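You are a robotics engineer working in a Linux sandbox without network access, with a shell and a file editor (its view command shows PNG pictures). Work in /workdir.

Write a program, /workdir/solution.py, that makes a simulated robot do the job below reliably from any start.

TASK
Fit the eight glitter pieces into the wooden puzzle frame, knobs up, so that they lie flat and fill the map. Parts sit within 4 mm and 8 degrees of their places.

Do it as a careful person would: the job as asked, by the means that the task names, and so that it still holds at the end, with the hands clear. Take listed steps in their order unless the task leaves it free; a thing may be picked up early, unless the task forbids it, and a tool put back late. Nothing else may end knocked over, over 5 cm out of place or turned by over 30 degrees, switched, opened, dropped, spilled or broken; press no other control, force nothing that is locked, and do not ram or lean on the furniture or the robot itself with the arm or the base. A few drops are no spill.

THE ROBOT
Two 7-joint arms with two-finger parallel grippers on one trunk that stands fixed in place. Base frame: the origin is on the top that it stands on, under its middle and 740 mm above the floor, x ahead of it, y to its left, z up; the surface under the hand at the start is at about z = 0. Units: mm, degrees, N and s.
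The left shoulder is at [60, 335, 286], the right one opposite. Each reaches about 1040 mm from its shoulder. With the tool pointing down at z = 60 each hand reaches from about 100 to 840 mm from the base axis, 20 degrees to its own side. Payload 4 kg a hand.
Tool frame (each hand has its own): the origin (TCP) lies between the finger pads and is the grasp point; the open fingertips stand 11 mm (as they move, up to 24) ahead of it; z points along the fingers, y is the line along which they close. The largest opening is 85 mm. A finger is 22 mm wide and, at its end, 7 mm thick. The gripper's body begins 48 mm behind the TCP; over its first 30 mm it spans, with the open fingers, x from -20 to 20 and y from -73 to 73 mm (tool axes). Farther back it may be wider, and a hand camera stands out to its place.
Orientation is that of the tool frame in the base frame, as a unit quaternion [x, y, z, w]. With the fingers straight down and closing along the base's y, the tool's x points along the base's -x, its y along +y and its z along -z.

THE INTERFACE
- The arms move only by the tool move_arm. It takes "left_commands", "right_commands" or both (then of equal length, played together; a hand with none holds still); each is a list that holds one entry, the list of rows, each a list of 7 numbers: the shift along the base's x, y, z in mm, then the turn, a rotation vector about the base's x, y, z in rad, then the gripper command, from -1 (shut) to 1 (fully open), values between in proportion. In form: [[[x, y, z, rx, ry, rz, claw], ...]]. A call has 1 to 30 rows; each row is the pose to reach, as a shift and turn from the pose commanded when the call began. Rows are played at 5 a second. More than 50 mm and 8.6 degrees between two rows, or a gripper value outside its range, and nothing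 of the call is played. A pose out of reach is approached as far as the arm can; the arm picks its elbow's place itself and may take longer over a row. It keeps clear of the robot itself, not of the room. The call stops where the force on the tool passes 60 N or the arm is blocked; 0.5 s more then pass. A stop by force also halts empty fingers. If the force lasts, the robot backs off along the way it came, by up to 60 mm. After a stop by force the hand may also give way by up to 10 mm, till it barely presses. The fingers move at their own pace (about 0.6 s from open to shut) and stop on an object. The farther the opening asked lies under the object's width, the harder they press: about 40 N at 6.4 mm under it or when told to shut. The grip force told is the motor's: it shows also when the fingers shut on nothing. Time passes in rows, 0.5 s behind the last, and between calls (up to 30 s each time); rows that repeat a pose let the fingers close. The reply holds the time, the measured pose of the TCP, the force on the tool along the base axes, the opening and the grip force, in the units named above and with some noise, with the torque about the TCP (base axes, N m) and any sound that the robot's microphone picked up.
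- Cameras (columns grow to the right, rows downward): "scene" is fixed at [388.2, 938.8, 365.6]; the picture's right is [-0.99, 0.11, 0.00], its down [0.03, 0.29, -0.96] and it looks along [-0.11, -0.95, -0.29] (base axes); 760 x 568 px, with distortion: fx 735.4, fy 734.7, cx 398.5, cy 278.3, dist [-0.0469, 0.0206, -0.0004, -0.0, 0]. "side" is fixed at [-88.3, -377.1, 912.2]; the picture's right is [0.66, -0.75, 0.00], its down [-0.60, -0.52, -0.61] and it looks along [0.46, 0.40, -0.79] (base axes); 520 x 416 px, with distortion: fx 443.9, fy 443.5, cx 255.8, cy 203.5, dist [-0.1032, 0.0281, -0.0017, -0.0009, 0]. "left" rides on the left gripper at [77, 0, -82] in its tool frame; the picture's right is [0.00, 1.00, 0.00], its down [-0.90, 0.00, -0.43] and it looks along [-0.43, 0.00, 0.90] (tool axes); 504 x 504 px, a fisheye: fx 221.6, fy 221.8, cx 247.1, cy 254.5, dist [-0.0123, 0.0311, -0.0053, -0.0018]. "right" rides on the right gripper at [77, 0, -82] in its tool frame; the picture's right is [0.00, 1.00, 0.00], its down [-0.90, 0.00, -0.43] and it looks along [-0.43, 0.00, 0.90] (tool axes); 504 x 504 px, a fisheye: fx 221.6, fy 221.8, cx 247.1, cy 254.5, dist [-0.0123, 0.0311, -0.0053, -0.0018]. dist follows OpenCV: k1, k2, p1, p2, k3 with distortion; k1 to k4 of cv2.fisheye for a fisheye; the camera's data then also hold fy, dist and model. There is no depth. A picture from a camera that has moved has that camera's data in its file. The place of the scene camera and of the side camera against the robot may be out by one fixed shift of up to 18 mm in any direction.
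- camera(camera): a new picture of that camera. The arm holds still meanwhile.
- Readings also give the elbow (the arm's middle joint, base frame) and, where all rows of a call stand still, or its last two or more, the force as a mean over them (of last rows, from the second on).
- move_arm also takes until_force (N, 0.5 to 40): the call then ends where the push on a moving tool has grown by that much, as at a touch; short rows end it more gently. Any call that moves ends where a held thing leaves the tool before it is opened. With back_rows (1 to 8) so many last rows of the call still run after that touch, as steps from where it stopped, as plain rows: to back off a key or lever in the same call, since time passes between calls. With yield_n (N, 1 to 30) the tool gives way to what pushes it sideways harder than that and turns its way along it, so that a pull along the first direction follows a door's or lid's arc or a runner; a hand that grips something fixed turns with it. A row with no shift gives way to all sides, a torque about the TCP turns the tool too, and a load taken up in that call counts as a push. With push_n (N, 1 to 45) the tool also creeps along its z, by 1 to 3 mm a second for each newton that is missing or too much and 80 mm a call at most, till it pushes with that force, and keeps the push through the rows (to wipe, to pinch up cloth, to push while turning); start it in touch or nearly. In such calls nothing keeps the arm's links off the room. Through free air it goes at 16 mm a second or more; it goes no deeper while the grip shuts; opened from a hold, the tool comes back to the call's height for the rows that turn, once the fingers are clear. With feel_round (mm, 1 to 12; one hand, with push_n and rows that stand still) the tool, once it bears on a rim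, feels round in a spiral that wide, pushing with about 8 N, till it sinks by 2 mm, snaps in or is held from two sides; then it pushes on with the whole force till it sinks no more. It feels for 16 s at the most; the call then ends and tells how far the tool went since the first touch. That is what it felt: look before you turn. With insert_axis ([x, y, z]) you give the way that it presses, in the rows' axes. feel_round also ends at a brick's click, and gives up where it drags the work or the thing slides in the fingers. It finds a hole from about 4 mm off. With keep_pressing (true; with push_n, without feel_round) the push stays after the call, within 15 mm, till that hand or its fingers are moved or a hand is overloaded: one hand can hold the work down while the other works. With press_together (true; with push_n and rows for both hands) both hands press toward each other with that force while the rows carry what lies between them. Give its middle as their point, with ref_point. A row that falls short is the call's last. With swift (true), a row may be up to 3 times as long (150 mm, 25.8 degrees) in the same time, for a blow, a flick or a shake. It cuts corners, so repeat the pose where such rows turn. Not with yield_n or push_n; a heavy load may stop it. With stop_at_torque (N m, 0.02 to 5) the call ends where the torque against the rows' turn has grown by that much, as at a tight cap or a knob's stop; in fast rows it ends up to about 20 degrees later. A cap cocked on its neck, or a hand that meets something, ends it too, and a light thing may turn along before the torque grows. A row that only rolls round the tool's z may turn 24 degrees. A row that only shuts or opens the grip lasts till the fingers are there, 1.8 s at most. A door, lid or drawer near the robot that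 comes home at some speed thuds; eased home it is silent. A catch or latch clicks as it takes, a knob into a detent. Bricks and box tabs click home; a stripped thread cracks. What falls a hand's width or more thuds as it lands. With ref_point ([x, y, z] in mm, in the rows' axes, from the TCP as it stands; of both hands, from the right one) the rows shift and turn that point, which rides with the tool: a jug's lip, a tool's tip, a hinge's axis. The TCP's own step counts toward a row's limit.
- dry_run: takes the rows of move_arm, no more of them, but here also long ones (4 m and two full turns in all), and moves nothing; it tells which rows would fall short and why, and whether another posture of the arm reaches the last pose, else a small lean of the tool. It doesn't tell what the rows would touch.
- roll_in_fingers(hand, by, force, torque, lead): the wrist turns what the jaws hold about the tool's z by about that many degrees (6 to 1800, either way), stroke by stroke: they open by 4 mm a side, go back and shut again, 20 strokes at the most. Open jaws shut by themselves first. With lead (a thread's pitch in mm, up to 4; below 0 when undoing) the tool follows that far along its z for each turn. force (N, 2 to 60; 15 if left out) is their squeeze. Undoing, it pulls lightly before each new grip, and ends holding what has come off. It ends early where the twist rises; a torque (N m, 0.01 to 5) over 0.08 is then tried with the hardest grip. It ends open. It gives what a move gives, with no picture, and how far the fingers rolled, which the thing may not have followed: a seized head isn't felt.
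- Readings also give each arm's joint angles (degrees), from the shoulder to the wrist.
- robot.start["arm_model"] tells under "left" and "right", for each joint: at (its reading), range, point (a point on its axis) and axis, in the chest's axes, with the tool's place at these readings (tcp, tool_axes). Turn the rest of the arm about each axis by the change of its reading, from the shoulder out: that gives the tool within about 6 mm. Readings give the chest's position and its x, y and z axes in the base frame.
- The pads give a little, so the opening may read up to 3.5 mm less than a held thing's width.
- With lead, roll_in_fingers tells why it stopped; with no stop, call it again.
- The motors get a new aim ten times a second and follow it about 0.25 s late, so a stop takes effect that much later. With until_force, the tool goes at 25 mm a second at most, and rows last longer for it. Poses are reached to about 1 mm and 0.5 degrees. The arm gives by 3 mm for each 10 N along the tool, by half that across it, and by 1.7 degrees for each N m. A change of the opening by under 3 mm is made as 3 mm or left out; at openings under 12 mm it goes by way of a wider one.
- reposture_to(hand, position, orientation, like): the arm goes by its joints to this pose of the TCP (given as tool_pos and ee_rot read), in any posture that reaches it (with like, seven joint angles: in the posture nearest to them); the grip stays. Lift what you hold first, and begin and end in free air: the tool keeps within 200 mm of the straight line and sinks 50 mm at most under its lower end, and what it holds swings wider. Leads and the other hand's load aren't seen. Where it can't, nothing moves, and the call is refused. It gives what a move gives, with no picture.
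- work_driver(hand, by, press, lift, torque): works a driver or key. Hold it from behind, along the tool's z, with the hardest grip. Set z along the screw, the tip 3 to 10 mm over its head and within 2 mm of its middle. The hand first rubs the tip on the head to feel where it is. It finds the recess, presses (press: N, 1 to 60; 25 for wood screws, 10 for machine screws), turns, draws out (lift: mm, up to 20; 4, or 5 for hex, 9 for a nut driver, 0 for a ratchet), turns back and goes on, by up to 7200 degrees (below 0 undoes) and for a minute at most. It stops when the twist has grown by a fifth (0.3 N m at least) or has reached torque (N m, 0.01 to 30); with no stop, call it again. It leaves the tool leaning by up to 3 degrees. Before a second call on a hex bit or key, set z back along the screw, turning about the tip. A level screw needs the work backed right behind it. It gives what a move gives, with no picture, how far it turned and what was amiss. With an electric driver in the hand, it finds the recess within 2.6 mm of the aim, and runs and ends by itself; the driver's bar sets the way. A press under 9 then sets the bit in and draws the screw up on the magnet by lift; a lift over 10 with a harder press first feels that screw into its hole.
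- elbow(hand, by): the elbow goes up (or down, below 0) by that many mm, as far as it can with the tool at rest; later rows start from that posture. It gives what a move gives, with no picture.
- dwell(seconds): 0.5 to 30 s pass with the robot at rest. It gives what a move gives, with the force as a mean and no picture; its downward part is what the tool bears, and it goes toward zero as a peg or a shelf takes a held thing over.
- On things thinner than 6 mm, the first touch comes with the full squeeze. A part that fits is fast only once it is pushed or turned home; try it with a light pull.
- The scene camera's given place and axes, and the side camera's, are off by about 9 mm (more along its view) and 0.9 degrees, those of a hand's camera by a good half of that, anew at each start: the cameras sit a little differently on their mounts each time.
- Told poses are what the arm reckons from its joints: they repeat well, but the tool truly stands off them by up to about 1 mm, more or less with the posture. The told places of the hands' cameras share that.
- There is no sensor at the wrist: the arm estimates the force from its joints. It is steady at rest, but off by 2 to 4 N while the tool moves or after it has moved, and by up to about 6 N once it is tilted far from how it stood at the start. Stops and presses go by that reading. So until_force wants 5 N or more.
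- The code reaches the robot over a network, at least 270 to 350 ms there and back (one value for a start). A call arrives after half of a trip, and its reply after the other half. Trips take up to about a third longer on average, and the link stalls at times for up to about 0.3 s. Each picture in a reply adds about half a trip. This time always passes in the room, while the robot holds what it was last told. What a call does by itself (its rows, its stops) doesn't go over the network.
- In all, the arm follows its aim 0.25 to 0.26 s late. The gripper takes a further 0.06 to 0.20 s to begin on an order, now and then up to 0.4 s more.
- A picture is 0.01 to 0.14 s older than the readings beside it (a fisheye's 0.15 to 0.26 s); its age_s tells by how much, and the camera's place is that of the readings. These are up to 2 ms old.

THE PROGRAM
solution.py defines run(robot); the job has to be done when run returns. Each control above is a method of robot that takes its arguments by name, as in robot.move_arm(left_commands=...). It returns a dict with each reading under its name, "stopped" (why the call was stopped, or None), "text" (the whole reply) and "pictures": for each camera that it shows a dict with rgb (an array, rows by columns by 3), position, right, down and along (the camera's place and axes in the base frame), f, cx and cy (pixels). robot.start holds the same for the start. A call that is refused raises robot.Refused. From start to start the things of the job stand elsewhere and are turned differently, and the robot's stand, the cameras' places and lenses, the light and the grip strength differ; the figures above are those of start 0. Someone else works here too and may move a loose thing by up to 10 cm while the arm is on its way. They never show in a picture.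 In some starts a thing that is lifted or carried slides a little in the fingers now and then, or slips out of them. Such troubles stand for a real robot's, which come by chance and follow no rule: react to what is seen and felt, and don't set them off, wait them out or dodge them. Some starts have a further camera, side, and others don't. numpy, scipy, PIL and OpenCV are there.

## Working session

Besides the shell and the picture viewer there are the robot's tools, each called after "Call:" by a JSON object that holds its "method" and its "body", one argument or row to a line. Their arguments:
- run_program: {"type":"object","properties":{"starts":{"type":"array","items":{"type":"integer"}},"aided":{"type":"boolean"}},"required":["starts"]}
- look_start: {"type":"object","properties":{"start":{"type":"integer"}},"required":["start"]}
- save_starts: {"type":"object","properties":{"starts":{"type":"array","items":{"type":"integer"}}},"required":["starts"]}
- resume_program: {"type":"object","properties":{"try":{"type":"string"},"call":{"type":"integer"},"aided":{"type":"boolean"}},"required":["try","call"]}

Start 0 reads:
time: 0.0
left_tool_pos: [416.7, 194.5, 330.4]
left_ee_rot: [0.0, 1.0, 0.0, 0.001]
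left_contact_force: [0.0, 0.0, 0.0]
left_ft_torque: [0.0, 0.0, 0.0]
left_width: 85.2
left_gripper_force: 0.1
left_joint angles: [-3.1, 12.1, -29.6, 90.3, 6.1, 79.2, 152.9]
left_elbow: [144.1, 341.1, 698.0]
right_tool_pos: [490.0, -235.4, 274.7]
right_ee_rot: [0.0, 1.0, 0.0, 0.001]
right_contact_force: [0.0, 0.0, 0.0]
right_ft_torque: [0.0, 0.0, 0.0]
right_width: 85.2
right_gripper_force: 0.1
right_joint angles: [-25.5, 31.7, -61.5, 87.2, 28.2, 77.9, 141.7]
right_elbow: [251.9, -431.0, 647.1]
chest position: [-0.0, -0.2, 285.7]
chest axes: [[1.0, 0.0004, 0.0], [-0.0004, 1.0, 0.0], [0.0, 0.0, 1.0]]
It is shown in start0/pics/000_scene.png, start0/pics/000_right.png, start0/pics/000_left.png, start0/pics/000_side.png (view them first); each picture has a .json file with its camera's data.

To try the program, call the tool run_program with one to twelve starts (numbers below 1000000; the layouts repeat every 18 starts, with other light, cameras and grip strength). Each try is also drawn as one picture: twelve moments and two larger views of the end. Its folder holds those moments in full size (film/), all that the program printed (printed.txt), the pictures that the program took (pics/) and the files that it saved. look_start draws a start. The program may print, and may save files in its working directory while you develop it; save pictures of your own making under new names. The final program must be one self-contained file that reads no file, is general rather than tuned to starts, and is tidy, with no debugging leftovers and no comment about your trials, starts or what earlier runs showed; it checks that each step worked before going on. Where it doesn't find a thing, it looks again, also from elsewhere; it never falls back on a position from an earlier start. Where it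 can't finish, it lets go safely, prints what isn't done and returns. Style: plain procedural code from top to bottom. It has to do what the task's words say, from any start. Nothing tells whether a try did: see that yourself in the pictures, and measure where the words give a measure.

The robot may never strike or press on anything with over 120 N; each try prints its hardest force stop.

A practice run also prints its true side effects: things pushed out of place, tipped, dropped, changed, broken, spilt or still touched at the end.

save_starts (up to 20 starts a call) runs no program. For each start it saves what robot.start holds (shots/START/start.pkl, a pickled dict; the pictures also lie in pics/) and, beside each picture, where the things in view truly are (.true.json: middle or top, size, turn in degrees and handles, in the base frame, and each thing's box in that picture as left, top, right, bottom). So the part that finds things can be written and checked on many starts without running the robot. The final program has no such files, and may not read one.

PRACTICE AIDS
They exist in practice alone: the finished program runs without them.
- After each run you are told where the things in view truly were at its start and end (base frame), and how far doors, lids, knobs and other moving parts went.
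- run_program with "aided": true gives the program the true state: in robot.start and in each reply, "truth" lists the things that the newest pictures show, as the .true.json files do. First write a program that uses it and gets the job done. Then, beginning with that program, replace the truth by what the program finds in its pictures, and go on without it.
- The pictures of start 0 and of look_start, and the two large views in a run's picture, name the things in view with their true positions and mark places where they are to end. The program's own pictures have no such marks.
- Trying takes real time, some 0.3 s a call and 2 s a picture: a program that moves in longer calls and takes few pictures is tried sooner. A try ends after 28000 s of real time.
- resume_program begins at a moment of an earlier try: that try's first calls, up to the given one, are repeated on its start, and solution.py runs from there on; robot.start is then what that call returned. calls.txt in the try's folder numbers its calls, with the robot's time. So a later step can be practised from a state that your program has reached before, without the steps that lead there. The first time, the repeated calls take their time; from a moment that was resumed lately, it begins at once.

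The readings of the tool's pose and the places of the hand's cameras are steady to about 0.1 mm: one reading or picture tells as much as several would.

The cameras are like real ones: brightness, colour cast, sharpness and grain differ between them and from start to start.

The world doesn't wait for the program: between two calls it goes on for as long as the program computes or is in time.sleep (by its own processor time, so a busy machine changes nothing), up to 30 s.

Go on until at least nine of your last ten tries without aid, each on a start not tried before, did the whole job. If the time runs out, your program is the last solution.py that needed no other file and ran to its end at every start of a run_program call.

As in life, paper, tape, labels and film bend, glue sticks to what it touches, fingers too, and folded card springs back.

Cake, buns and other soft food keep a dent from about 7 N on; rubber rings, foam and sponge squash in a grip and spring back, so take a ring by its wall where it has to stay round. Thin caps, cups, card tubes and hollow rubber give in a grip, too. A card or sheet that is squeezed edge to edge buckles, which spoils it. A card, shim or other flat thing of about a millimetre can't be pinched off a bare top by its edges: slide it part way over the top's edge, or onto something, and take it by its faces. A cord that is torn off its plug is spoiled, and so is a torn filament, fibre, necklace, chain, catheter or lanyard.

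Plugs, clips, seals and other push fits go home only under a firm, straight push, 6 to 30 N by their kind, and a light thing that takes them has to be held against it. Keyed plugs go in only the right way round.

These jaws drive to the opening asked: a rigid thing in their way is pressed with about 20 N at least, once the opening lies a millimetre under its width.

```bash
cd /workdir; ls -laR . | head -60; nproc; free -g; python3 -c "import cv2, numpy, scipy; print(cv2.__version__, numpy.__version__, scipy.__version__)"; for f in start0/pics/*.json; do echo $f; cat $f; echo; done
```

```text
.:
total 16
drwxr-xr-x  4 agent agent 4096 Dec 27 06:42 .
drwxr-xr-x 22 root  root  4096 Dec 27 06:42 ..
drwxr-xr-x  2 agent agent 4096 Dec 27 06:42 pics
drwxr-xr-x  3 agent agent 4096 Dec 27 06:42 start0

./pics:
total 8
drwxr-xr-x 2 agent agent 4096 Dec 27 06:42 .
drwxr-xr-x 4 agent agent 4096 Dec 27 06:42 ..

./start0:
total 12
drwxr-xr-x 3 agent agent 4096 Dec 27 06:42 .
drwxr-xr-x 4 agent agent 4096 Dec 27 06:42 ..
drwxr-xr-x 2 agent agent 4096 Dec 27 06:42 pics

./start0/pics:
total 1560
drwxr-xr-x 2 agent agent   4096 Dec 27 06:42 .
drwxr-xr-x 3 agent agent   4096 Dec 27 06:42 ..
-rw-r--r-- 1 agent agent    271 Jan  1  1970 000_left.json
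-rw-r--r-- 1 agent agent 339193 Jan  1  1970 000_left.png
-rw-r--r-- 1 agent agent    269 Jan  1  1970 000_right.json
-rw-r--r-- 1 agent agent 353319 Jan  1  1970 000_right.png
-rw-r--r-- 1 agent agent    272 Jan  1  1970 000_scene.json
-rw-r--r-- 1 agent agent 533132 Jan  1  1970 000_scene.png
-rw-r--r-- 1 agent agent    276 Jan  1  1970 000_side.json
-rw-r--r-- 1 agent agent 339257 Jan  1  1970 000_side.png
2
               total        used        free      shared  buff/cache   available
Mem:               3           0           3           0           0           3
Swap:              0           0           0
4.12.0 2.3.5 1.16.1
start0/pics/000_left.json
{"position": [340.0, 195.3, 412.1], "right": [-0.0003, 1.0, 0.0011], "down": [0.9025, -0.0002, 0.4307], "along": [0.4307, 0.0011, -0.9025], "f": 221.6, "cx": 247.1, "cy": 254.5, "fy": 221.8, "dist": [-0.0123, 0.0311, -0.0053, -0.0018], "model": "fisheye", "age_s": 0.189}
start0/pics/000_right.json
{"position": [412.4, -236.1, 355.0], "right": [0.0007, 1.0, 0.0007], "down": [0.9024, -0.0009, 0.431], "along": [0.431, 0.0003, -0.9024], "f": 221.6, "cx": 247.1, "cy": 254.5, "fy": 221.8, "dist": [-0.0123, 0.0311, -0.0053, -0.0018], "model": "fisheye", "age_s": 0.202}
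start0/pics/000_scene.json
{"position": [388.2, 938.8, 365.6], "right": [-0.9939, 0.1099, 0.0], "down": [0.0317, 0.2864, -0.9576], "along": [-0.1052, -0.9518, -0.2882], "f": 735.4, "cx": 398.5, "cy": 278.3, "fy": 734.7, "dist": [-0.0469, 0.0206, -0.0004, -0.0, 0], "model": "radial", "age_s": 0.054}
start0/pics/000_side.json
{"position": [-88.3, -377.1, 912.2], "right": [0.6598, -0.7515, 0.0], "down": [-0.5972, -0.5244, -0.6069], "along": [0.4561, 0.4004, -0.7948], "f": 443.9, "cx": 255.8, "cy": 203.5, "fy": 443.5, "dist": [-0.1032, 0.0281, -0.0017, -0.0009, 0], "model": "radial", "age_s": 0.067}
```

View /workdir/start0/pics/000_scene.png

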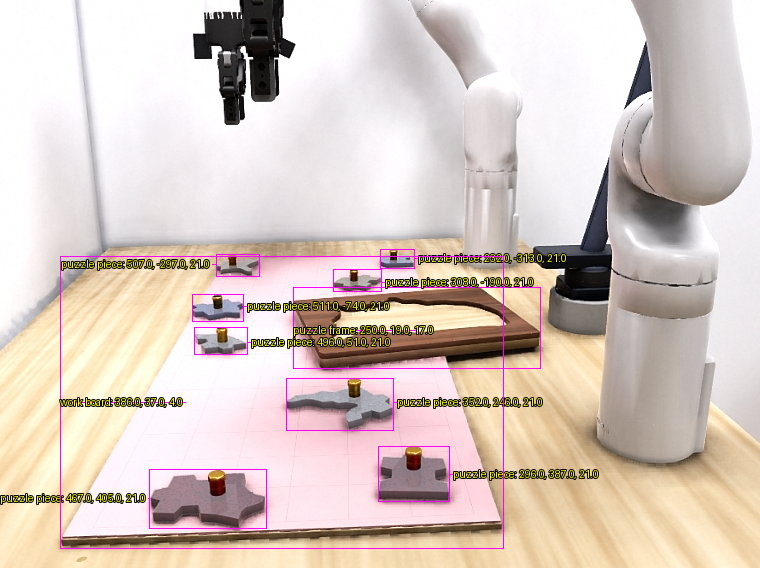

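View /workdir/start0/pics/000_right.png

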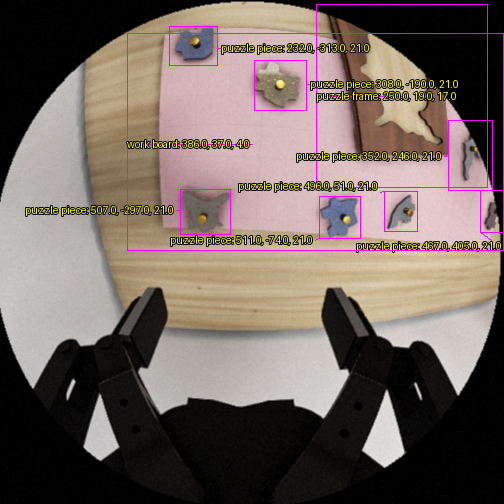

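View /workdir/start0/pics/000_left.png

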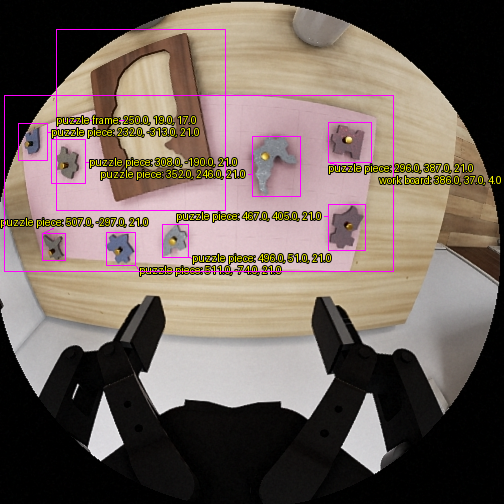

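View /workdir/start0/pics/000_side.png

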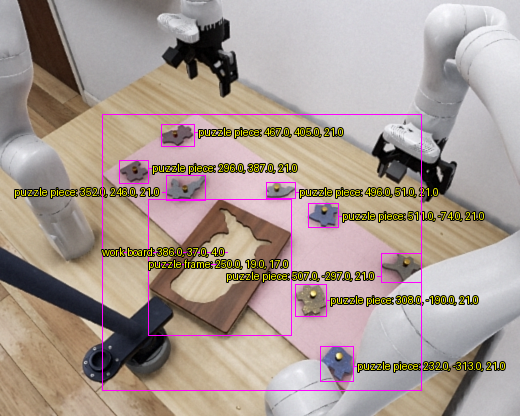

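Call:
{"method": "save_starts", "body": {
  "starts": [0,1,2,3,4,5,6,7,8,9,10,11,12,13,14,15,16,17]
}}

```text
shots/0: start.pkl, pics/000_scene.true.json, pics/000_right.true.json, pics/000_left.true.json, pics/000_side.true.json
shots/1: start.pkl, pics/000_scene.true.json, pics/000_right.true.json, pics/000_left.true.json, pics/000_side.true.json
shots/2: start.pkl, pics/000_scene.true.json, pics/000_right.true.json, pics/000_left.true.json, pics/000_side.true.json
shots/3: start.pkl, pics/000_scene.true.json, pics/000_right.true.json, pics/000_left.true.json, pics/000_side.true.json
shots/4: start.pkl, pics/000_scene.true.json, pics/000_right.true.json, pics/000_left.true.json, pics/000_side.true.json
shots/5: start.pkl, pics/000_scene.true.json, pics/000_right.true.json, pics/000_left.true.json, pics/000_side.true.json
shots/6: start.pkl, pics/000_scene.true.json, pics/000_right.true.json, pics/000_left.true.json, pics/000_side.true.json
shots/7: start.pkl, pics/000_scene.true.json, pics/000_right.true.json, pics/000_left.true.json, pics/000_side.true.json
shots/8: start.pkl, pics/000_scene.true.json, pics/000_right.true.json, pics/000_left.true.json, pics/000_side.true.json
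shots/9: start.pkl, pics/000_scene.true.json, pics/000_right.true.json, pics/000_left.true.json, pics/000_side.true.json
shots/10: start.pkl, pics/000_scene.true.json, pics/000_right.true.json, pics/000_left.true.json, pics/000_side.true.json
shots/11: start.pkl, pics/000_scene.true.json, pics/000_right.true.json, pics/000_left.true.json, pics/000_side.true.json
shots/12: start.pkl, pics/000_scene.true.json, pics/000_right.true.json, pics/000_left.true.json, pics/000_side.true.json
shots/13: start.pkl, pics/000_scene.true.json, pics/000_right.true.json, pics/000_left.true.json, pics/000_side.true.json
shots/14: start.pkl, pics/000_scene.true.json, pics/000_right.true.json, pics/000_left.true.json, pics/000_side.true.json
shots/15: start.pkl, pics/000_scene.true.json, pics/000_right.true.json, pics/000_left.true.json, pics/000_side.true.json
shots/16: start.pkl, pics/000_scene.true.json, pics/000_right.true.json, pics/000_left.true.json, pics/000_side.true.json
shots/17: start.pkl, pics/000_scene.true.json, pics/000_right.true.json, pics/000_left.true.json, pics/000_side.true.json
```

```bash
cd /workdir; ls -R shots/0; cat shots/0/pics/000_left.true.json; echo; python3 -c "
import pickle
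s=pickle.load(open('shots/0/start.pkl','rb'))
for k,v in s.items():
    if k=='pictures':
        for c,p in v.items(): print(c,{a:(b if a!='rgb' else b.shape) for a,b in p.items()})
    else: print(k,repr(v))
"
```

```text
shots/0:
pics
start.pkl

shots/0/pics:
000_left.json
000_left.png
000_left.true.json
000_right.json
000_right.png
000_right.true.json
000_scene.json
000_scene.png
000_scene.true.json
000_side.json
000_side.png
000_side.true.json
{"time_s": 0.0, "things": [{"name": "puzzle frame", "centre": [250.0, 19.0, 17.0], "size": [284.0, 204.0, 21.0], "yaw": 10.0, "tilt": 1, "foot_top_z": [4.0, 30.0], "box": [56, 29, 225, 210]}, {"name": "puzzle piece", "centre": [232.0, -313.0, 21.0], "size": [60.0, 59.0, 26.0], "yaw": -85.0, "tilt": 0, "foot_top_z": [8.0, 34.0], "box": [18, 123, 47, 160]}, {"name": "puzzle piece", "centre": [496.0, 51.0, 21.0], "size": [54.0, 68.0, 26.0], "yaw": 18.0, "tilt": 0, "foot_top_z": [8.0, 34.0], "box": [162, 224, 188, 257]}, {"name": "puzzle piece", "centre": [296.0, 387.0, 21.0], "size": [58.0, 64.0, 26.0], "yaw": -8.0, "tilt": 0, "foot_top_z": [8.0, 34.0], "box": [328, 122, 371, 162]}, {"name": "puzzle piece", "centre": [511.0, -74.0, 21.0], "size": [71.0, 71.0, 26.0], "yaw": -151.0, "tilt": 0, "foot_top_z": [8.0, 34.0], "box": [106, 232, 135, 265]}, {"name": "puzzle piece", "centre": [308.0, -190.0, 21.0], "size": [70.0, 62.0, 26.0], "yaw": -117.0, "tilt": 0, "foot_top_z": [8.0, 34.0], "box": [51, 139, 85, 183]}, {"name": "puzzle piece", "centre": [467.0, 405.0, 21.0], "size": [68.0, 93.0, 26.0], "yaw": -94.0, "tilt": 0, "foot_top_z": [8.0, 34.0], "box": [328, 204, 365, 250]}, {"name": "puzzle piece", "centre": [352.0, 246.0, 21.0], "size": [85.0, 93.0, 26.0], "yaw": -61.0, "tilt": 0, "foot_top_z": [8.0, 34.0], "box": [252, 136, 300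, 196]}, {"name": "puzzle piece", "centre": [507.0, -297.0, 21.0], "size": [72.0, 75.0, 26.0], "yaw": -177.0, "tilt": 0, "foot_top_z": [8.0, 34.0], "box": [42, 233, 65, 260]}, {"name": "work board", "centre": [386.0, 37.0, 4.0], "size": [820.0, 340.0, 8.0], "yaw": -93.0, "tilt": 0, "foot_top_z": [0.0, 8.0], "box": [4, 95, 393, 271]}]}
stopped None
text 'time: 0.0\nleft_tool_pos: [416.7, 194.5, 330.4]\nleft_ee_rot: [0.0, 1.0, 0.0, 0.001]\nleft_contact_force: [0.0, 0.0, 0.0]\nleft_ft_torque: [0.0, 0.0, 0.0]\nleft_width: 85.2\nleft_gripper_force: 0.1\nleft_joint angles: [-3.1, 12.1, -29.6, 90.3, 6.1, 79.2, 152.9]\nleft_elbow: [144.1, 341.1, 698.0]\nright_tool_pos: [490.0, -235.4, 274.7]\nright_ee_rot: [0.0, 1.0, 0.0, 0.001]\nright_contact_force: [0.0, 0.0, 0.0]\nright_ft_torque: [0.0, 0.0, 0.0]\nright_width: 85.2\nright_gripper_force: 0.1\nright_joint angles: [-25.5, 31.7, -61.5, 87.2, 28.2, 77.9, 141.7]\nright_elbow: [251.9, -431.0, 647.1]\nchest position: [-0.0, -0.2, 285.7]\nchest axes: [[1.0, 0.0004, 0.0], [-0.0004, 1.0, 0.0], [0.0, 0.0, 1.0]]'
time 0.0
left_tool_pos [416.7, 194.5, 330.4]
left_ee_rot [0.0, 1.0, 0.0, 0.001]
left_contact_force [0.0, 0.0, 0.0]
left_ft_torque [0.0, 0.0, 0.0]
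left_width 85.2
left_gripper_force 0.1
left_joint angles [-3.1, 12.1, -29.6, 90.3, 6.1, 79.2, 152.9]
left_elbow [144.1, 341.1, 698.0]
right_tool_pos [490.0, -235.4, 274.7]
right_ee_rot [0.0, 1.0, 0.0, 0.001]
right_contact_force [0.0, 0.0, 0.0]
right_ft_torque [0.0, 0.0, 0.0]
right_width 85.2
right_gripper_force 0.1
right_joint angles [-25.5, 31.7, -61.5, 87.2, 28.2, 77.9, 141.7]
right_elbow [251.9, -431.0, 647.1]
chest position [-0.0, -0.2, 285.7]
chest axes [[1.0, 0.0004, 0.0], [-0.0004, 1.0, 0.0], [0.0, 0.0, 1.0]]
scene {'position': array([388.2, 938.8, 365.6]), 'right': array([-0.9939,  0.1099,  0.    ]), 'down': array([ 0.0317,  0.2864, -0.9576]), 'along': array([-0.1052, -0.9518, -0.2882]), 'f': 735.4, 'cx': 398.5, 'cy': 278.3, 'fy': 734.7, 'dist': array([-0.0469,  0.0206, -0.0004, -0.    ,  0.    ]), 'model': 'radial', 'age_s': 0.054, 'rgb': (568, 760, 3)}
right {'position': array([ 412.4, -236.1,  355. ]), 'right': array([7.e-04, 1.e+00, 7.e-04]), 'down': array([ 9.024e-01, -9.000e-04,  4.310e-01]), 'along': array([ 4.310e-01,  3.000e-04, -9.024e-01]), 'f': 221.6, 'cx': 247.1, 'cy': 254.5, 'fy': 221.8, 'dist': array([-0.0123,  0.0311, -0.0053, -0.0018]), 'model': 'fisheye', 'age_s': 0.202, 'rgb': (504, 504, 3)}
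left {'position': array([340. , 195.3, 412.1]), 'right': array([-3.0e-04,  1.0e+00,  1.1e-03]), 'down': array([ 9.025e-01, -2.000e-04,  4.307e-01]), 'along': array([ 0.4307,  0.0011, -0.9025]), 'f': 221.6, 'cx': 247.1, 'cy': 254.5, 'fy': 221.8, 'dist': array([-0.0123,  0.0311, -0.0053, -0.0018]), 'model': 'fisheye', 'age_s': 0.189, 'rgb': (504, 504, 3)}
side {'position': array([ -88.3, -377.1,  912.2]), 'right': array([ 0.6598, -0.7515,  0.    ]), 'down': array([-0.5972, -0.5244, -0.6069]), 'along': array([ 0.4561,  0.4004, -0.7948]), 'f': 443.9, 'cx': 255.8, 'cy': 203.5, 'fy': 443.5, 'dist': array([-0.1032,  0.0281, -0.0017, -0.0009,  0.    ]), 'model': 'radial', 'age_s': 0.067, 'rgb': (416, 520, 3)}
arm_model {'left': {'at': [-3.07, 12.05, -29.56, 90.32, 6.06, 79.16, 152.92], 'range': [[-175.0, 175.0], [-126.0, 126.0], [-175.0, 175.0], [2.0, 145.0], [-175.0, 175.0], [-117.0, 117.0], [-175.0, 175.0]], 'point': [[60.0, 330.0, -128.3], [59.7, 335.4, 0.0], [103.2, 344.1, 205.8], [144.3, 340.7, 412.2], [323.9, 241.8, 373.8], [416.5, 194.3, 354.0], [416.6, 194.2, 186.6]], 'axis': [[0.0, 0.0, -1.0], [-0.0535, 0.9986, 0.0], [0.2085, 0.0112, 0.978], [0.4352, 0.8944, -0.103], [0.8747, -0.4471, -0.187], [0.4553, 0.8904, 0.0006], [0.0012, 0.0001, -1.0]], 'slides': [False, False, False, False, False, False, False], 'tcp': [416.7, 194.2, 44.5], 'tool_axes': [[-1.0, 0.0001, -0.0012], [0.0001, 1.0, 0.0001], [0.0012, 0.0001, -1.0]]}, 'right': {'at': [-25.52, 31.68, -61.47, 87.19, 28.21, 77.9, 141.66], 'range': [[-175.0, 175.0], [-126.0, 126.0], [-175.0, 175.0], [2.0, 145.0], [-175.0, 175.0], [-117.0, 117.0], [-175.0, 175.0]], 'point': [[60.0, -330.0, -128.3], [57.7, -334.9, 0.0], [154.6, -388.2, 179.1], [251.3, -431.0, 361.1], [408.4, -299.9, 320.5], [489.6, -235.6, 298.4], [489.7, -235.6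, 130.9]], 'axis': [[0.0, 0.0, 1.0], [0.4309, 0.9024, 0.0], [-0.4739, 0.2263, -0.851], [-0.4688, 0.7532, 0.4614], [-0.7678, -0.6058, 0.2088], [-0.6196, 0.7849, -0.0011], [-0.0014, 0.0003, 1.0]], 'slides': [False, False, False, False, False, False, False], 'tcp': [489.9, -235.6, -11.1], 'tool_axes': [[-1.0, 0.0008, -0.0014], [0.0008, 1.0, -0.0003], [0.0014, -0.0003, -1.0]]}}
```

```bash
cd /workdir; mkdir -p w; python3 -c "
import pickle, numpy as np, cv2
for cam in ['left','right']:
  for part in range(2):
    ims=[]
    for i in range(9*part,9*part+9):
        s=pickle.load(open(f'shots/{i}/start.pkl','rb'))
        im=s['pictures'][cam]['rgb'][:340,:,::-1].copy()
        cv2.putText(im,str(i),(5,25),0,1,(0,255,0),2)
        ims.append(im)
    cv2.imwrite(f'w/{cam}{part}.png',np.vstack([np.hstack(ims[3*r:3*r+3]) for r in range(3)]))
"
```

```text
(no output)
```

View /workdir/w/left0.png

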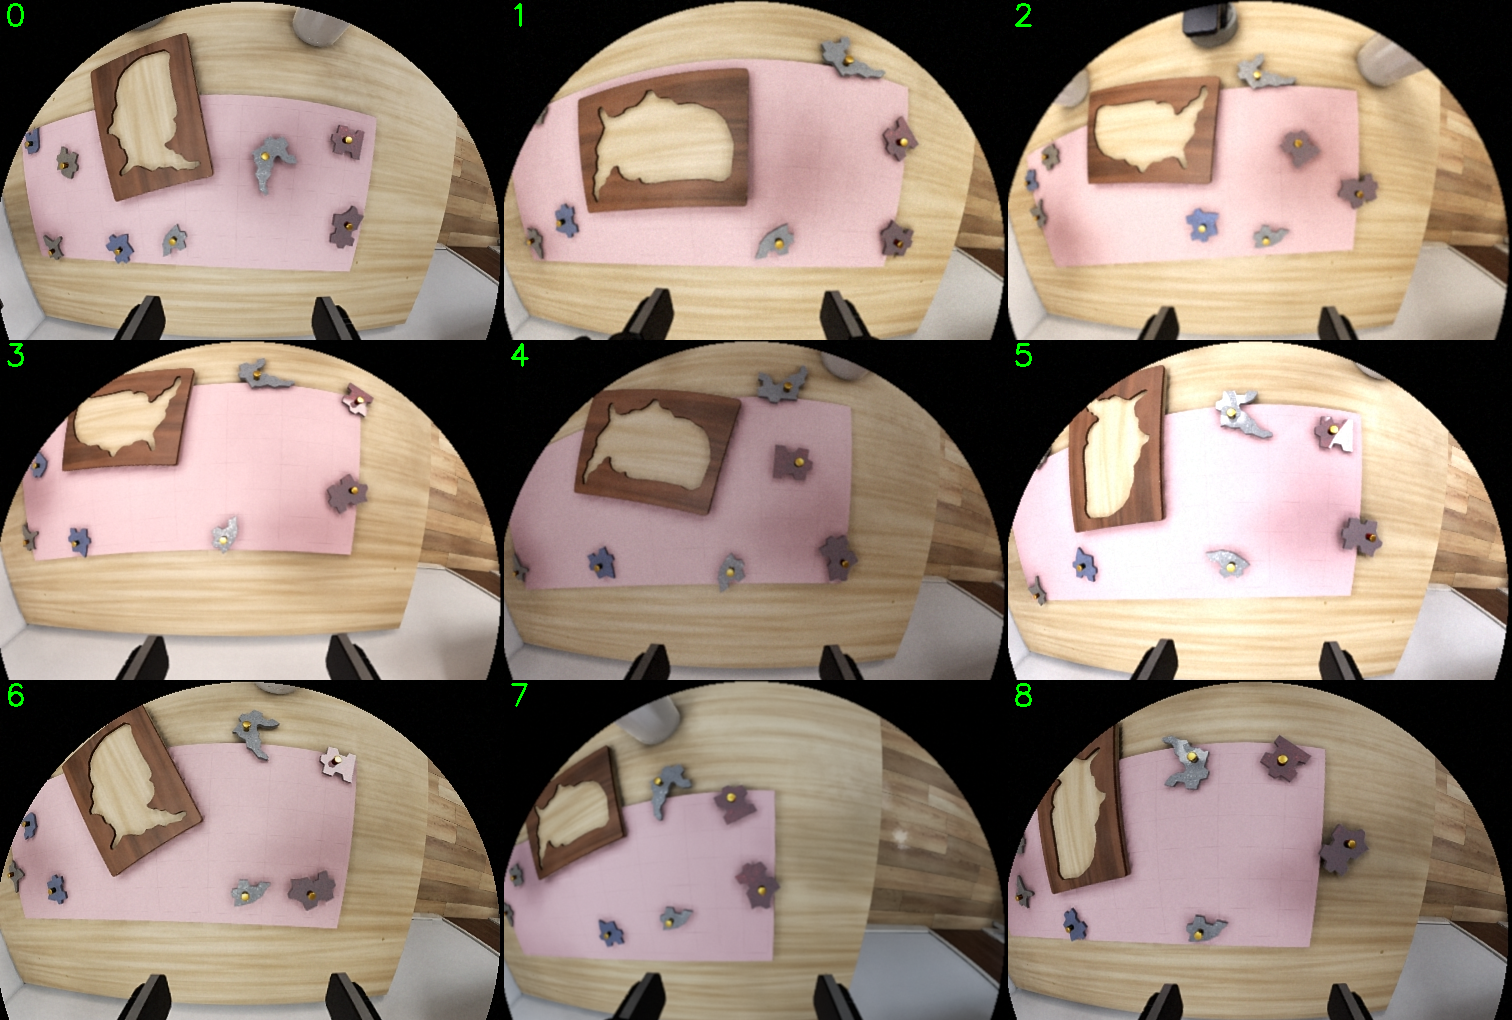

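View /workdir/w/left1.png

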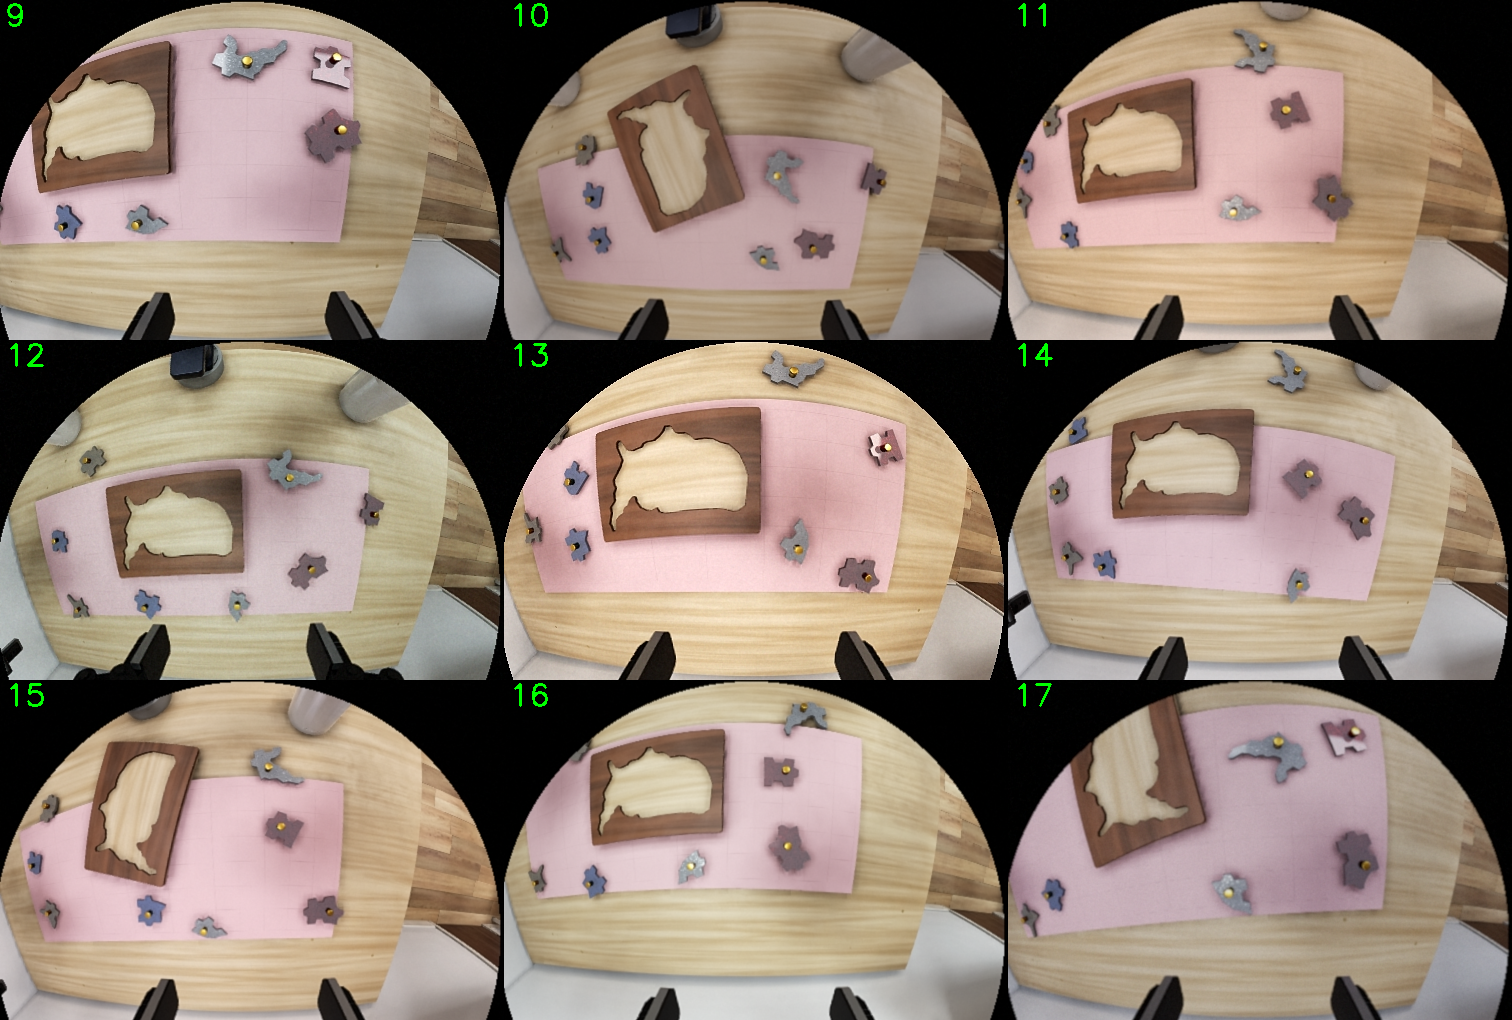

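```bash
cd /workdir; python3 -c "
import pickle, json, glob
for i in range(18):
    s=pickle.load(open(f'shots/{i}/start.pkl','rb'))
    th={}
    for f in glob.glob(f'shots/{i}/pics/*.true.json'):
        for t in json.load(open(f))['things']:
            th[(t['name'],tuple(t['centre']))]=t
    print(i,list(s['pictures']),s['left_tool_pos'],s['right_tool_pos'], s['chest position'] if 'chest position' in s else '')
    for k,t in sorted(th.items(), key=lambda a:(a[0][0],a[1]['size'])):
        print('   ',t['name'][7:],[int(x) for x in t['centre']],[int(x) for x in t['size']],int(t['yaw']),t['tilt'],[int(x) for x in t['foot_top_z']], {a:b for a,b in t.items() if a not in ('name','centre','size','yaw','tilt','foot_top_z','box')} or '')
" | head -100
```

```text
0 ['scene', 'right', 'left', 'side'] [416.7, 194.5, 330.4] [490.0, -235.4, 274.7] [-0.0, -0.2, 285.7]
    frame [250, 19, 17] [284, 204, 21] 10 1 [4, 30] 
    piece [496, 51, 21] [54, 68, 26] 18 0 [8, 34] 
    piece [296, 387, 21] [58, 64, 26] -8 0 [8, 34] 
    piece [232, -313, 21] [60, 59, 26] -85 0 [8, 34] 
    piece [467, 405, 21] [68, 93, 26] -94 0 [8, 34] 
    piece [308, -190, 21] [70, 62, 26] -117 0 [8, 34] 
    piece [511, -74, 21] [71, 71, 26] -151 0 [8, 34] 
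    piece [507, -297, 21] [72, 75, 26] -177 0 [8, 34] 
    piece [352, 246, 21] [85, 93, 26] -61 0 [8, 34] 
    ard [386, 37, 4] [820, 340, 8] -93 0 [0, 8] 
1 ['scene', 'right', 'left', 'side'] [451.2, 88.3, 258.3] [509.8, -336.8, 257.7] [0.2, -0.0, 285.8]
    frame [347, -58, 19] [284, 204, 21] -90 0 [8, 29] 
    piece [509, 126, 21] [54, 68, 26] 9 0 [8, 34] 
    piece [322, 331, 21] [58, 64, 26] 46 0 [8, 34] 
    piece [259, -463, 21] [60, 59, 26] 138 0 [8, 34] 
    piece [499, 365, 19] [68, 93, 26] -7 8 [-1, 39] 
    piece [223, -337, 21] [70, 62, 26] -102 0 [8, 34] 
    piece [464, -287, 21] [71, 71, 26] 2 0 [8, 34] 
    piece [504, -431, 21] [72, 75, 26] -27 0 [8, 34] 
    piece [200, 242, 19] [85, 93, 26] 28 7 [-2, 39] 
    ard [390, -58, 4] [820, 340, 8] -90 0 [0, 8] 
2 ['scene', 'right', 'left', 'side'] [368.2, 75.7, 344.0] [456.0, -296.3, 343.3] [-0.1, 0.1, 285.7]
    frame [214, -131, 18] [284, 204, 21] 84 1 [5, 30] 
    piece [443, 110, 21] [54, 68, 26] 166 0 [8, 34] 
    piece [260, 161, 21] [58, 64, 26] -50 0 [8, 34] 
    piece [254, -524, 21] [60, 59, 26] -170 0 [8, 34] 
    piece [336, 289, 21] [68, 93, 26] 26 0 [8, 34] 
    piece [211, -421, 21] [70, 62, 26] 109 0 [8, 34] 
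    piece [412, -21, 21] [71, 71, 26] -169 0 [8, 34] 
    piece [349, -513, 21] [72, 75, 26] -153 0 [8, 34] 
    piece [115, 100, 18] [85, 93, 26] 27 7 [-1, 37] 
    ard [326, -120, 4] [820, 340, 8] -87 0 [0, 8] 
3 ['scene', 'right', 'left', 'side'] [537.3, 82.8, 356.0] [423.6, -341.0, 319.9] [-0.2, 0.1, 285.6]
    frame [276, -168, 17] [284, 204, 21] 81 1 [5, 30] 
    piece [540, 45, 21] [54, 68, 26] -153 0 [8, 34] 
    piece [246, 298, 21] [58, 64, 26] 66 0 [8, 34] 
    piece [312, -427, 21] [60, 59, 26] -44 0 [8, 34] 
    piece [448, 281, 21] [68, 93, 26] -143 0 [8, 34] 
    piece [211, -419, 20] [70, 62, 26] 68 11 [-1, 40] 
    piece [527, -310, 21] [71, 71, 26] 82 0 [8, 34] 
    piece [491, -507, 21] [72, 75, 26] 163 0 [8, 34] 
    piece [212, 117, 19] [85, 93, 26] 22 7 [-2, 39] 
    ard [396, -104, 4] [820, 340, 8] -91 0 [0, 8] 
4 ['scene', 'right', 'left', 'side'] [432.9, 154.4, 308.4] [454.1, -299.5, 353.4] [-0.1, -0.1, 285.7]
    frame [246, -20, 19] [284, 204, 21] -106 0 [8, 29] 
    piece [484, 118, 21] [54, 68, 26] 31 0 [8, 34] 
    piece [293, 228, 21] [58, 64, 26] 177 0 [8, 34] 
    piece [151, -409, 18] [60, 59, 26] -148 8 [-1, 36] 
    piece [457, 321, 21] [68, 93, 26] 125 0 [8, 34] 
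    piece [45, -175, 13] [70, 62, 26] 96 0 [0, 26] 
    piece [463, -146, 21] [71, 71, 26] 108 0 [8, 34] 
    piece [457, -474, 21] [72, 75, 26] 145 0 [8, 34] 
    piece [138, 212, 18] [85, 93, 26] 87 6 [-1, 36] 
    ard [342, -74, 4] [820, 340, 8] -89 0 [0, 8] 
5 ['scene', 'right', 'left', 'side'] [445.7, 114.3, 287.3] [500.8, -408.8, 258.1] [-0.1, -0.1, 286.0]
    frame [253, -137, 17] [284, 204, 21] -180 1 [5, 29] 
    piece [469, 73, 21] [54, 68, 26] -58 0 [8, 34] 
    piece [244, 241, 21] [58, 64, 26] 0 0 [8, 34] 
    piece [244, -461, 21] [60, 59, 26] -30 0 [8, 34] 
    piece [420, 309, 20] [68, 93, 26] 177 9 [-1, 40] 
    piece [194, -354, 18] [70, 62, 26] 42 8 [-1, 38] 
    piece [465, -243, 21] [71, 71, 26] -103 0 [8, 34] 
    piece [527, -457, 21] [72, 75, 26] -143 0 [8, 34] 
    piece [222, 99, 21] [85, 93, 26] -3 0 [8, 34] 
    ard [378, -111, 4] [820, 340, 8] -88 0 [0, 8] 
6 ['scene', 'right', 'left', 'side'] [470.9, 271.7, 324.0] [438.8, -136.8, 319.5] [0.2, -0.2, 285.9]
    frame [281, 48, 19] [284, 204, 21] 24 0 [8, 29] 
    piece [502, 275, 21] [54, 68, 26] 171 0 [8, 34] 
    piece [252, 430, 21] [58, 64, 26] -10 0 [8, 34] 
    piece [292, -245, 21] [60, 59, 26] 17 0 [8, 34] 
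    piece [492, 390, 21] [68, 93, 26] 25 0 [8, 34] 
    piece [162, -179, 17] [70, 62, 26] 139 8 [-1, 35] 
    piece [463, -181, 21] [71, 71, 26] 5 0 [8, 34] 
    piece [406, -354, 21] [72, 75, 26] 45 0 [8, 34] 
    piece [204, 291, 19] [85, 93, 26] -37 6 [-1, 38] 
    ard [382, 55, 4] [820, 340, 8] -93 0 [0, 8] 
7 ['scene', 'right', 'left', 'side'] [376.3, 500.9, 326.3] [375.5, -10.5, 255.5] [-0.0, -0.0, 285.7]
    frame [214, 113, 16] [284, 204, 21] -79 3 [0, 32] 
    piece [461, 357, 21] [54, 68, 26] 167 0 [8, 34] 
    piece [242, 478, 21] [58, 64, 26] -64 0 [8, 34] 
    piece [62, -153, 13] [60, 59, 26] -98 0 [0, 26] 
    piece [395, 520, 21] [68, 93, 26] 125 0 [8, 34] 
    piece [314, -144, 21] [70, 62, 26] -74 0 [8, 34] 
    piece [487, 183, 21] [71, 71, 26] -77 0 [8, 34] 
    piece [417, -267, 21] [72, 75, 26] -40 0 [8, 34] 
    piece [209, 360, 19] [85, 93, 26] -65 7 [-1, 40] 
    ard [397, 142, 4] [820, 340, 8] -89 0 [0, 8] 
8 ['scene', 'right', 'left', 'side'] [478.9, 325.6, 268.8] [438.4, -138.8, 299.4] [0.1, 0.0, 285.6]
    frame [310, 3, 17] [284, 204, 21] -176 1 [5, 29] 
    piece [551, 240, 21] [54, 68, 26] 163 0 [8, 34] 
    piece [276, 366, 21] [58, 64, 26] 56 0 [8, 34] 
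    piece [212, -182, 18] [60, 59, 26] 130 10 [-2, 39] 
    piece [408, 468, 17] [68, 93, 26] -125 6 [-2, 36] 
    piece [320, -215, 21] [70, 62, 26] -102 0 [8, 34] 
    piece [538, -65, 21] [71, 71, 26] 36 0 [8, 34] 
    piece [450, -230, 21] [72, 75, 26] 144 0 [8, 34] 
    piece [270, 216, 21] [85, 93, 26] 163 0 [8, 34] 
    ard [404, 18, 4] [820, 340, 8] -92 0 [0, 8] 
9 ['scene', 'right', 'left', 'side'] [491.1, 231.7, 253.1] [489.3, -236.3, 269.4] [0.1, 0.1, 285.8]Exception ignored on flushing sys.stdout:
BrokenPipeError: [Errno 32] Broken pipe
```

```bash
cd /workdir; cat > w/tr.py <<'E'
import pickle, json, glob
SZ={(54,68):0,(58,64):1,(60,59):2,(68,93):3,(70,62):4,(71,71):5,(72,75):6,(85,93):7}
def truth(i):
    th={}
    for f in glob.glob(f'/workdir/shots/{i}/pics/*.true.json'):
        for t in json.load(open(f))['things']:
            k=SZ.get((int(t['size'][0]),int(t['size'][1])),t['name'])
            th[k]=t
    return th
def start(i): return pickle.load(open(f'/workdir/shots/{i}/start.pkl','rb'))
E
cd w; python3 -c "
from tr import *
for i in range(18):
    th=truth(i); s=start(i)
    f=lambda t:'%d,%d,%d/%d'%(*t['centre'],t['tilt'])
    t=th['puzzle frame']
    print(i,len(s['pictures']),'F',f(t),t['yaw'],t['foot_top_z'],'B',f(th['work board']),'|',' '.join(f(th[k]) if k in th else '--' for k in range(8)), [k for k in th if isinstance(k,str) and k not in ('puzzle frame','work board')])
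for i in range(18):
    s=start(i); p=s['pictures']['left'];q=s['pictures']['right']; print(i,p['f'],p['cx'],p['cy'],p['dist'],q['f'],q['cx'],s['pictures']['scene']['position'], s['arm_model']['left']['point'][0])
"
```

```text
0 4 F 250,19,17/1 10.0 [4.0, 30.0] B 386,37,4/0 | 496,51,21/0 296,387,21/0 232,-313,21/0 467,405,21/0 308,-190,21/0 511,-74,21/0 507,-297,21/0 352,246,21/0 []
1 4 F 347,-58,19/0 -90.0 [8.0, 29.0] B 390,-58,4/0 | 509,126,21/0 322,331,21/0 259,-463,21/0 499,365,19/8 223,-337,21/0 464,-287,21/0 504,-431,21/0 200,242,19/7 []
2 4 F 214,-131,18/1 84.0 [5.0, 30.0] B 326,-120,4/0 | 443,110,21/0 260,161,21/0 254,-524,21/0 336,289,21/0 211,-421,21/0 412,-21,21/0 349,-513,21/0 115,100,18/7 []
3 4 F 276,-168,17/1 81.0 [5.0, 30.0] B 396,-104,4/0 | 540,45,21/0 246,298,21/0 312,-427,21/0 448,281,21/0 211,-419,20/11 527,-310,21/0 491,-507,21/0 212,117,19/7 []
4 4 F 246,-20,19/0 -106.0 [8.0, 29.0] B 342,-74,4/0 | 484,118,21/0 293,228,21/0 151,-409,18/8 457,321,21/0 45,-175,13/0 463,-146,21/0 457,-474,21/0 138,212,18/6 []
5 4 F 253,-137,17/1 -180.0 [5.0, 29.0] B 378,-111,4/0 | 469,73,21/0 244,241,21/0 244,-461,21/0 420,309,20/9 194,-354,18/8 465,-243,21/0 527,-457,21/0 222,99,21/0 []
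6 4 F 281,48,19/0 24.0 [8.0, 29.0] B 382,55,4/0 | 502,275,21/0 252,430,21/0 292,-245,21/0 492,390,21/0 162,-179,17/8 463,-181,21/0 406,-354,21/0 204,291,19/6 []
7 4 F 214,113,16/3 -79.0 [0.0, 32.0] B 397,142,4/0 | 461,357,21/0 242,478,21/0 62,-153,13/0 395,520,21/0 314,-144,21/0 487,183,21/0 417,-267,21/0 209,360,19/7 []
8 4 F 310,3,17/1 -176.0 [5.0, 29.0] B 404,18,4/0 | 551,240,21/0 276,366,21/0 212,-182,18/10 408,468,17/6 320,-215,21/0 538,-65,21/0 450,-230,21/0 270,216,21/0 []
9 4 F 335,-18,19/0 -91.0 [8.0, 29.0] B 378,-19,4/0 | 517,64,21/0 268,354,21/0 317,-373,21/0 380,360,21/0 206,-418,21/0 505,-111,21/0 451,-407,21/0 262,235,21/0 []
10 4 F 266,-46,17/1 -161.0 [3.0, 31.0] B 413,-54,4/0 | 502,135,21/0 316,368,19/11 340,-259,21/0 464,242,21/0 230,-266,19/10 448,-261,21/0 485,-435,21/0 324,173,21/0 []
11 4 F 345,28,19/0 -89.0 [8.0, 29.0] B 388,29,4/0 | 492,245,21/0 305,332,21/0 317,-308,21/0 460,423,21/0 245,-189,21/0 525,-188,21/0 424,-367,21/0 184,269,18/6 []
12 4 F 341,-56,19/0 -89.0 [8.0, 29.0] B 384,-56,4/0 | 523,67,21/0 302,363,19/11 341,-383,21/0 442,226,21/0 168,-250,13/0 524,-147,21/0 526,-380,21/0 236,185,21/0 []
13 4 F 340,-46,19/0 -90.0 [8.0, 29.0] B 383,-46,4/0 | 461,163,21/0 276,311,21/0 308,-260,21/0 517,287,21/0 189,-317,18/7 440,-271,21/0 381,-431,21/0 144,152,13/0 []
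14 4 F 301,-69,19/0 -93.0 [8.0, 29.0] B 392,-49,4/0 | 552,164,21/0 333,172,21/0 165,-330,13/0 406,287,21/0 301,-395,21/0 501,-271,21/0 477,-394,21/0 103,138,13/0 []
15 4 F 259,-20,17/1 -16.0 [4.0, 30.0] B 384,-11,4/0 | 526,121,21/0 313,272,21/0 323,-361,21/0 481,371,21/0 195,-277,18/8 478,-3,21/0 464,-342,21/0 188,260,18/7 []
16 4 F 347,-129,19/0 -91.0 [8.0, 29.0] B 390,-129,4/0 | 515,-57,21/0 334,117,21/0 236,-503,21/0 480,136,21/0 201,-325,19/9 531,-300,21/0 494,-505,21/0 208,165,19/7 []
17 4 F 289,1,17/1 14.0 [5.0, 30.0] B 392,3,4/0 | 512,166,21/0 253,337,21/0 222,-413,13/0 452,359,21/0 184,-217,13/0 486,-217,21/0 544,-344,21/0 302,221,21/0 []
0 221.6 247.1 254.5 [-0.0123  0.0311 -0.0053 -0.0018] 221.6 247.1 [388.2 938.8 365.6] [60.0, 330.0, -128.3]
1 221.6 247.1 254.5 [-0.0123  0.0311 -0.0053 -0.0018] 221.6 247.1 [ 173.1 1169.3  592.5] [60.0, 330.0, -128.3]
2 221.6 247.1 254.5 [-0.0123  0.0311 -0.0053 -0.0018] 221.6 247.1 [185.1 773.8 522. ] [60.0, 330.0, -128.3]
3 221.6 247.1 254.5 [-0.0123  0.0311 -0.0053 -0.0018] 221.6 247.1 [209.  821.3 436.3] [60.0, 330.0, -128.3]
4 221.6 247.1 254.5 [-0.0123  0.0311 -0.0053 -0.0018] 221.6 247.1 [173.1 839.1 464. ] [60.0, 330.0, -128.3]
5 221.6 247.1 254.5 [-0.0123  0.0311 -0.0053 -0.0018] 221.6 247.1 [ 104.5 1193.4  536.2] [60.0, 330.0, -128.3]
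6 221.6 247.1 254.5 [-0.0123  0.0311 -0.0053 -0.0018] 221.6 247.1 [ 156.1 1226.6  581.4] [60.0, 330.0, -128.3]
7 221.6 247.1 254.5 [-0.0123  0.0311 -0.0053 -0.0018] 221.6 247.1 [257.7 986.6 568. ] [60.0, 330.0, -128.3]
8 221.6 247.1 254.5 [-0.0123  0.0311 -0.0053 -0.0018] 221.6 247.1 [310.4 973.5 438.4] [60.0, 330.0, -128.3]
9 221.6 247.1 254.5 [-0.0123  0.0311 -0.0053 -0.0018] 221.6 247.1 [383.6 867.9 422.1] [60.0, 330.0, -128.3]
10 221.6 247.1 254.5 [-0.0123  0.0311 -0.0053 -0.0018] 221.6 247.1 [ -14.4 1219.9  395.3] [60.0, 330.0, -128.3]
11 221.6 247.1 254.5 [-0.0123  0.0311 -0.0053 -0.0018] 221.6 247.1 [ 32.9 875.3 398. ] [60.0, 330.0, -128.3]
12 221.6 247.1 254.5 [-0.0123  0.0311 -0.0053 -0.0018] 221.6 247.1 [408.  877.2 417.4] [60.0, 330.0, -128.3]
13 221.6 247.1 254.5 [-0.0123  0.0311 -0.0053 -0.0018] 221.6 247.1 [139.7 786.9 335.7] [60.0, 330.0, -128.3]
14 221.6 247.1 254.5 [-0.0123  0.0311 -0.0053 -0.0018] 221.6 247.1 [408.9 791.9 483.3] [60.0, 330.0, -128.3]
15 221.6 247.1 254.5 [-0.0123  0.0311 -0.0053 -0.0018] 221.6 247.1 [265.  851.8 543.6] [60.0, 330.0, -128.3]
16 221.6 247.1 254.5 [-0.0123  0.0311 -0.0053 -0.0018] 221.6 247.1 [451.1 652.  513.2] [60.0, 330.0, -128.3]
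17 221.6 247.1 254.5 [-0.0123  0.0311 -0.0053 -0.0018] 221.6 247.1 [331.8 822.7 541.7] [60.0, 330.0, -128.3]
```

Call:
{"method": "look_start", "body": {
  "start": 7
}}

```text
time: 0.0
left_tool_pos: [376.3, 500.9, 326.3]
left_ee_rot: [0.001, 1.0, 0.0, -0.001]
left_contact_force: [0.0, 0.0, 0.0]
left_ft_torque: [0.0, 0.0, 0.0]
left_width: 85.2
left_gripper_force: 0.0
left_joint angles: [0.0, 7.4, 33.0, 96.0, -4.1, 77.9, -146.2]
left_elbow: [117.2, 336.0, 703.1]
right_tool_pos: [375.5, -10.5, 255.5]
right_ee_rot: [-0.002, 1.0, 0.0, -0.001]
right_contact_force: [0.0, 0.0, 0.0]
right_ft_torque: [0.0, 0.0, 0.0]
right_width: 85.2
right_gripper_force: 0.0
right_joint angles: [43.2, 21.8, -2.9, 89.0, 1.1, 69.3, 133.9]
right_elbow: [177.0, -227.0, 677.0]
chest position: [-0.0, -0.0, 285.7]
chest axes: [[1.0, 0.0004, 0.0], [-0.0004, 1.0, 0.0], [0.0, 0.0, 1.0]]
pictures: runs/002_start7/pics/000_scene.png, runs/002_start7/pics/000_right.png, runs/002_start7/pics/000_left.png, runs/002_start7/pics/000_side.png
```

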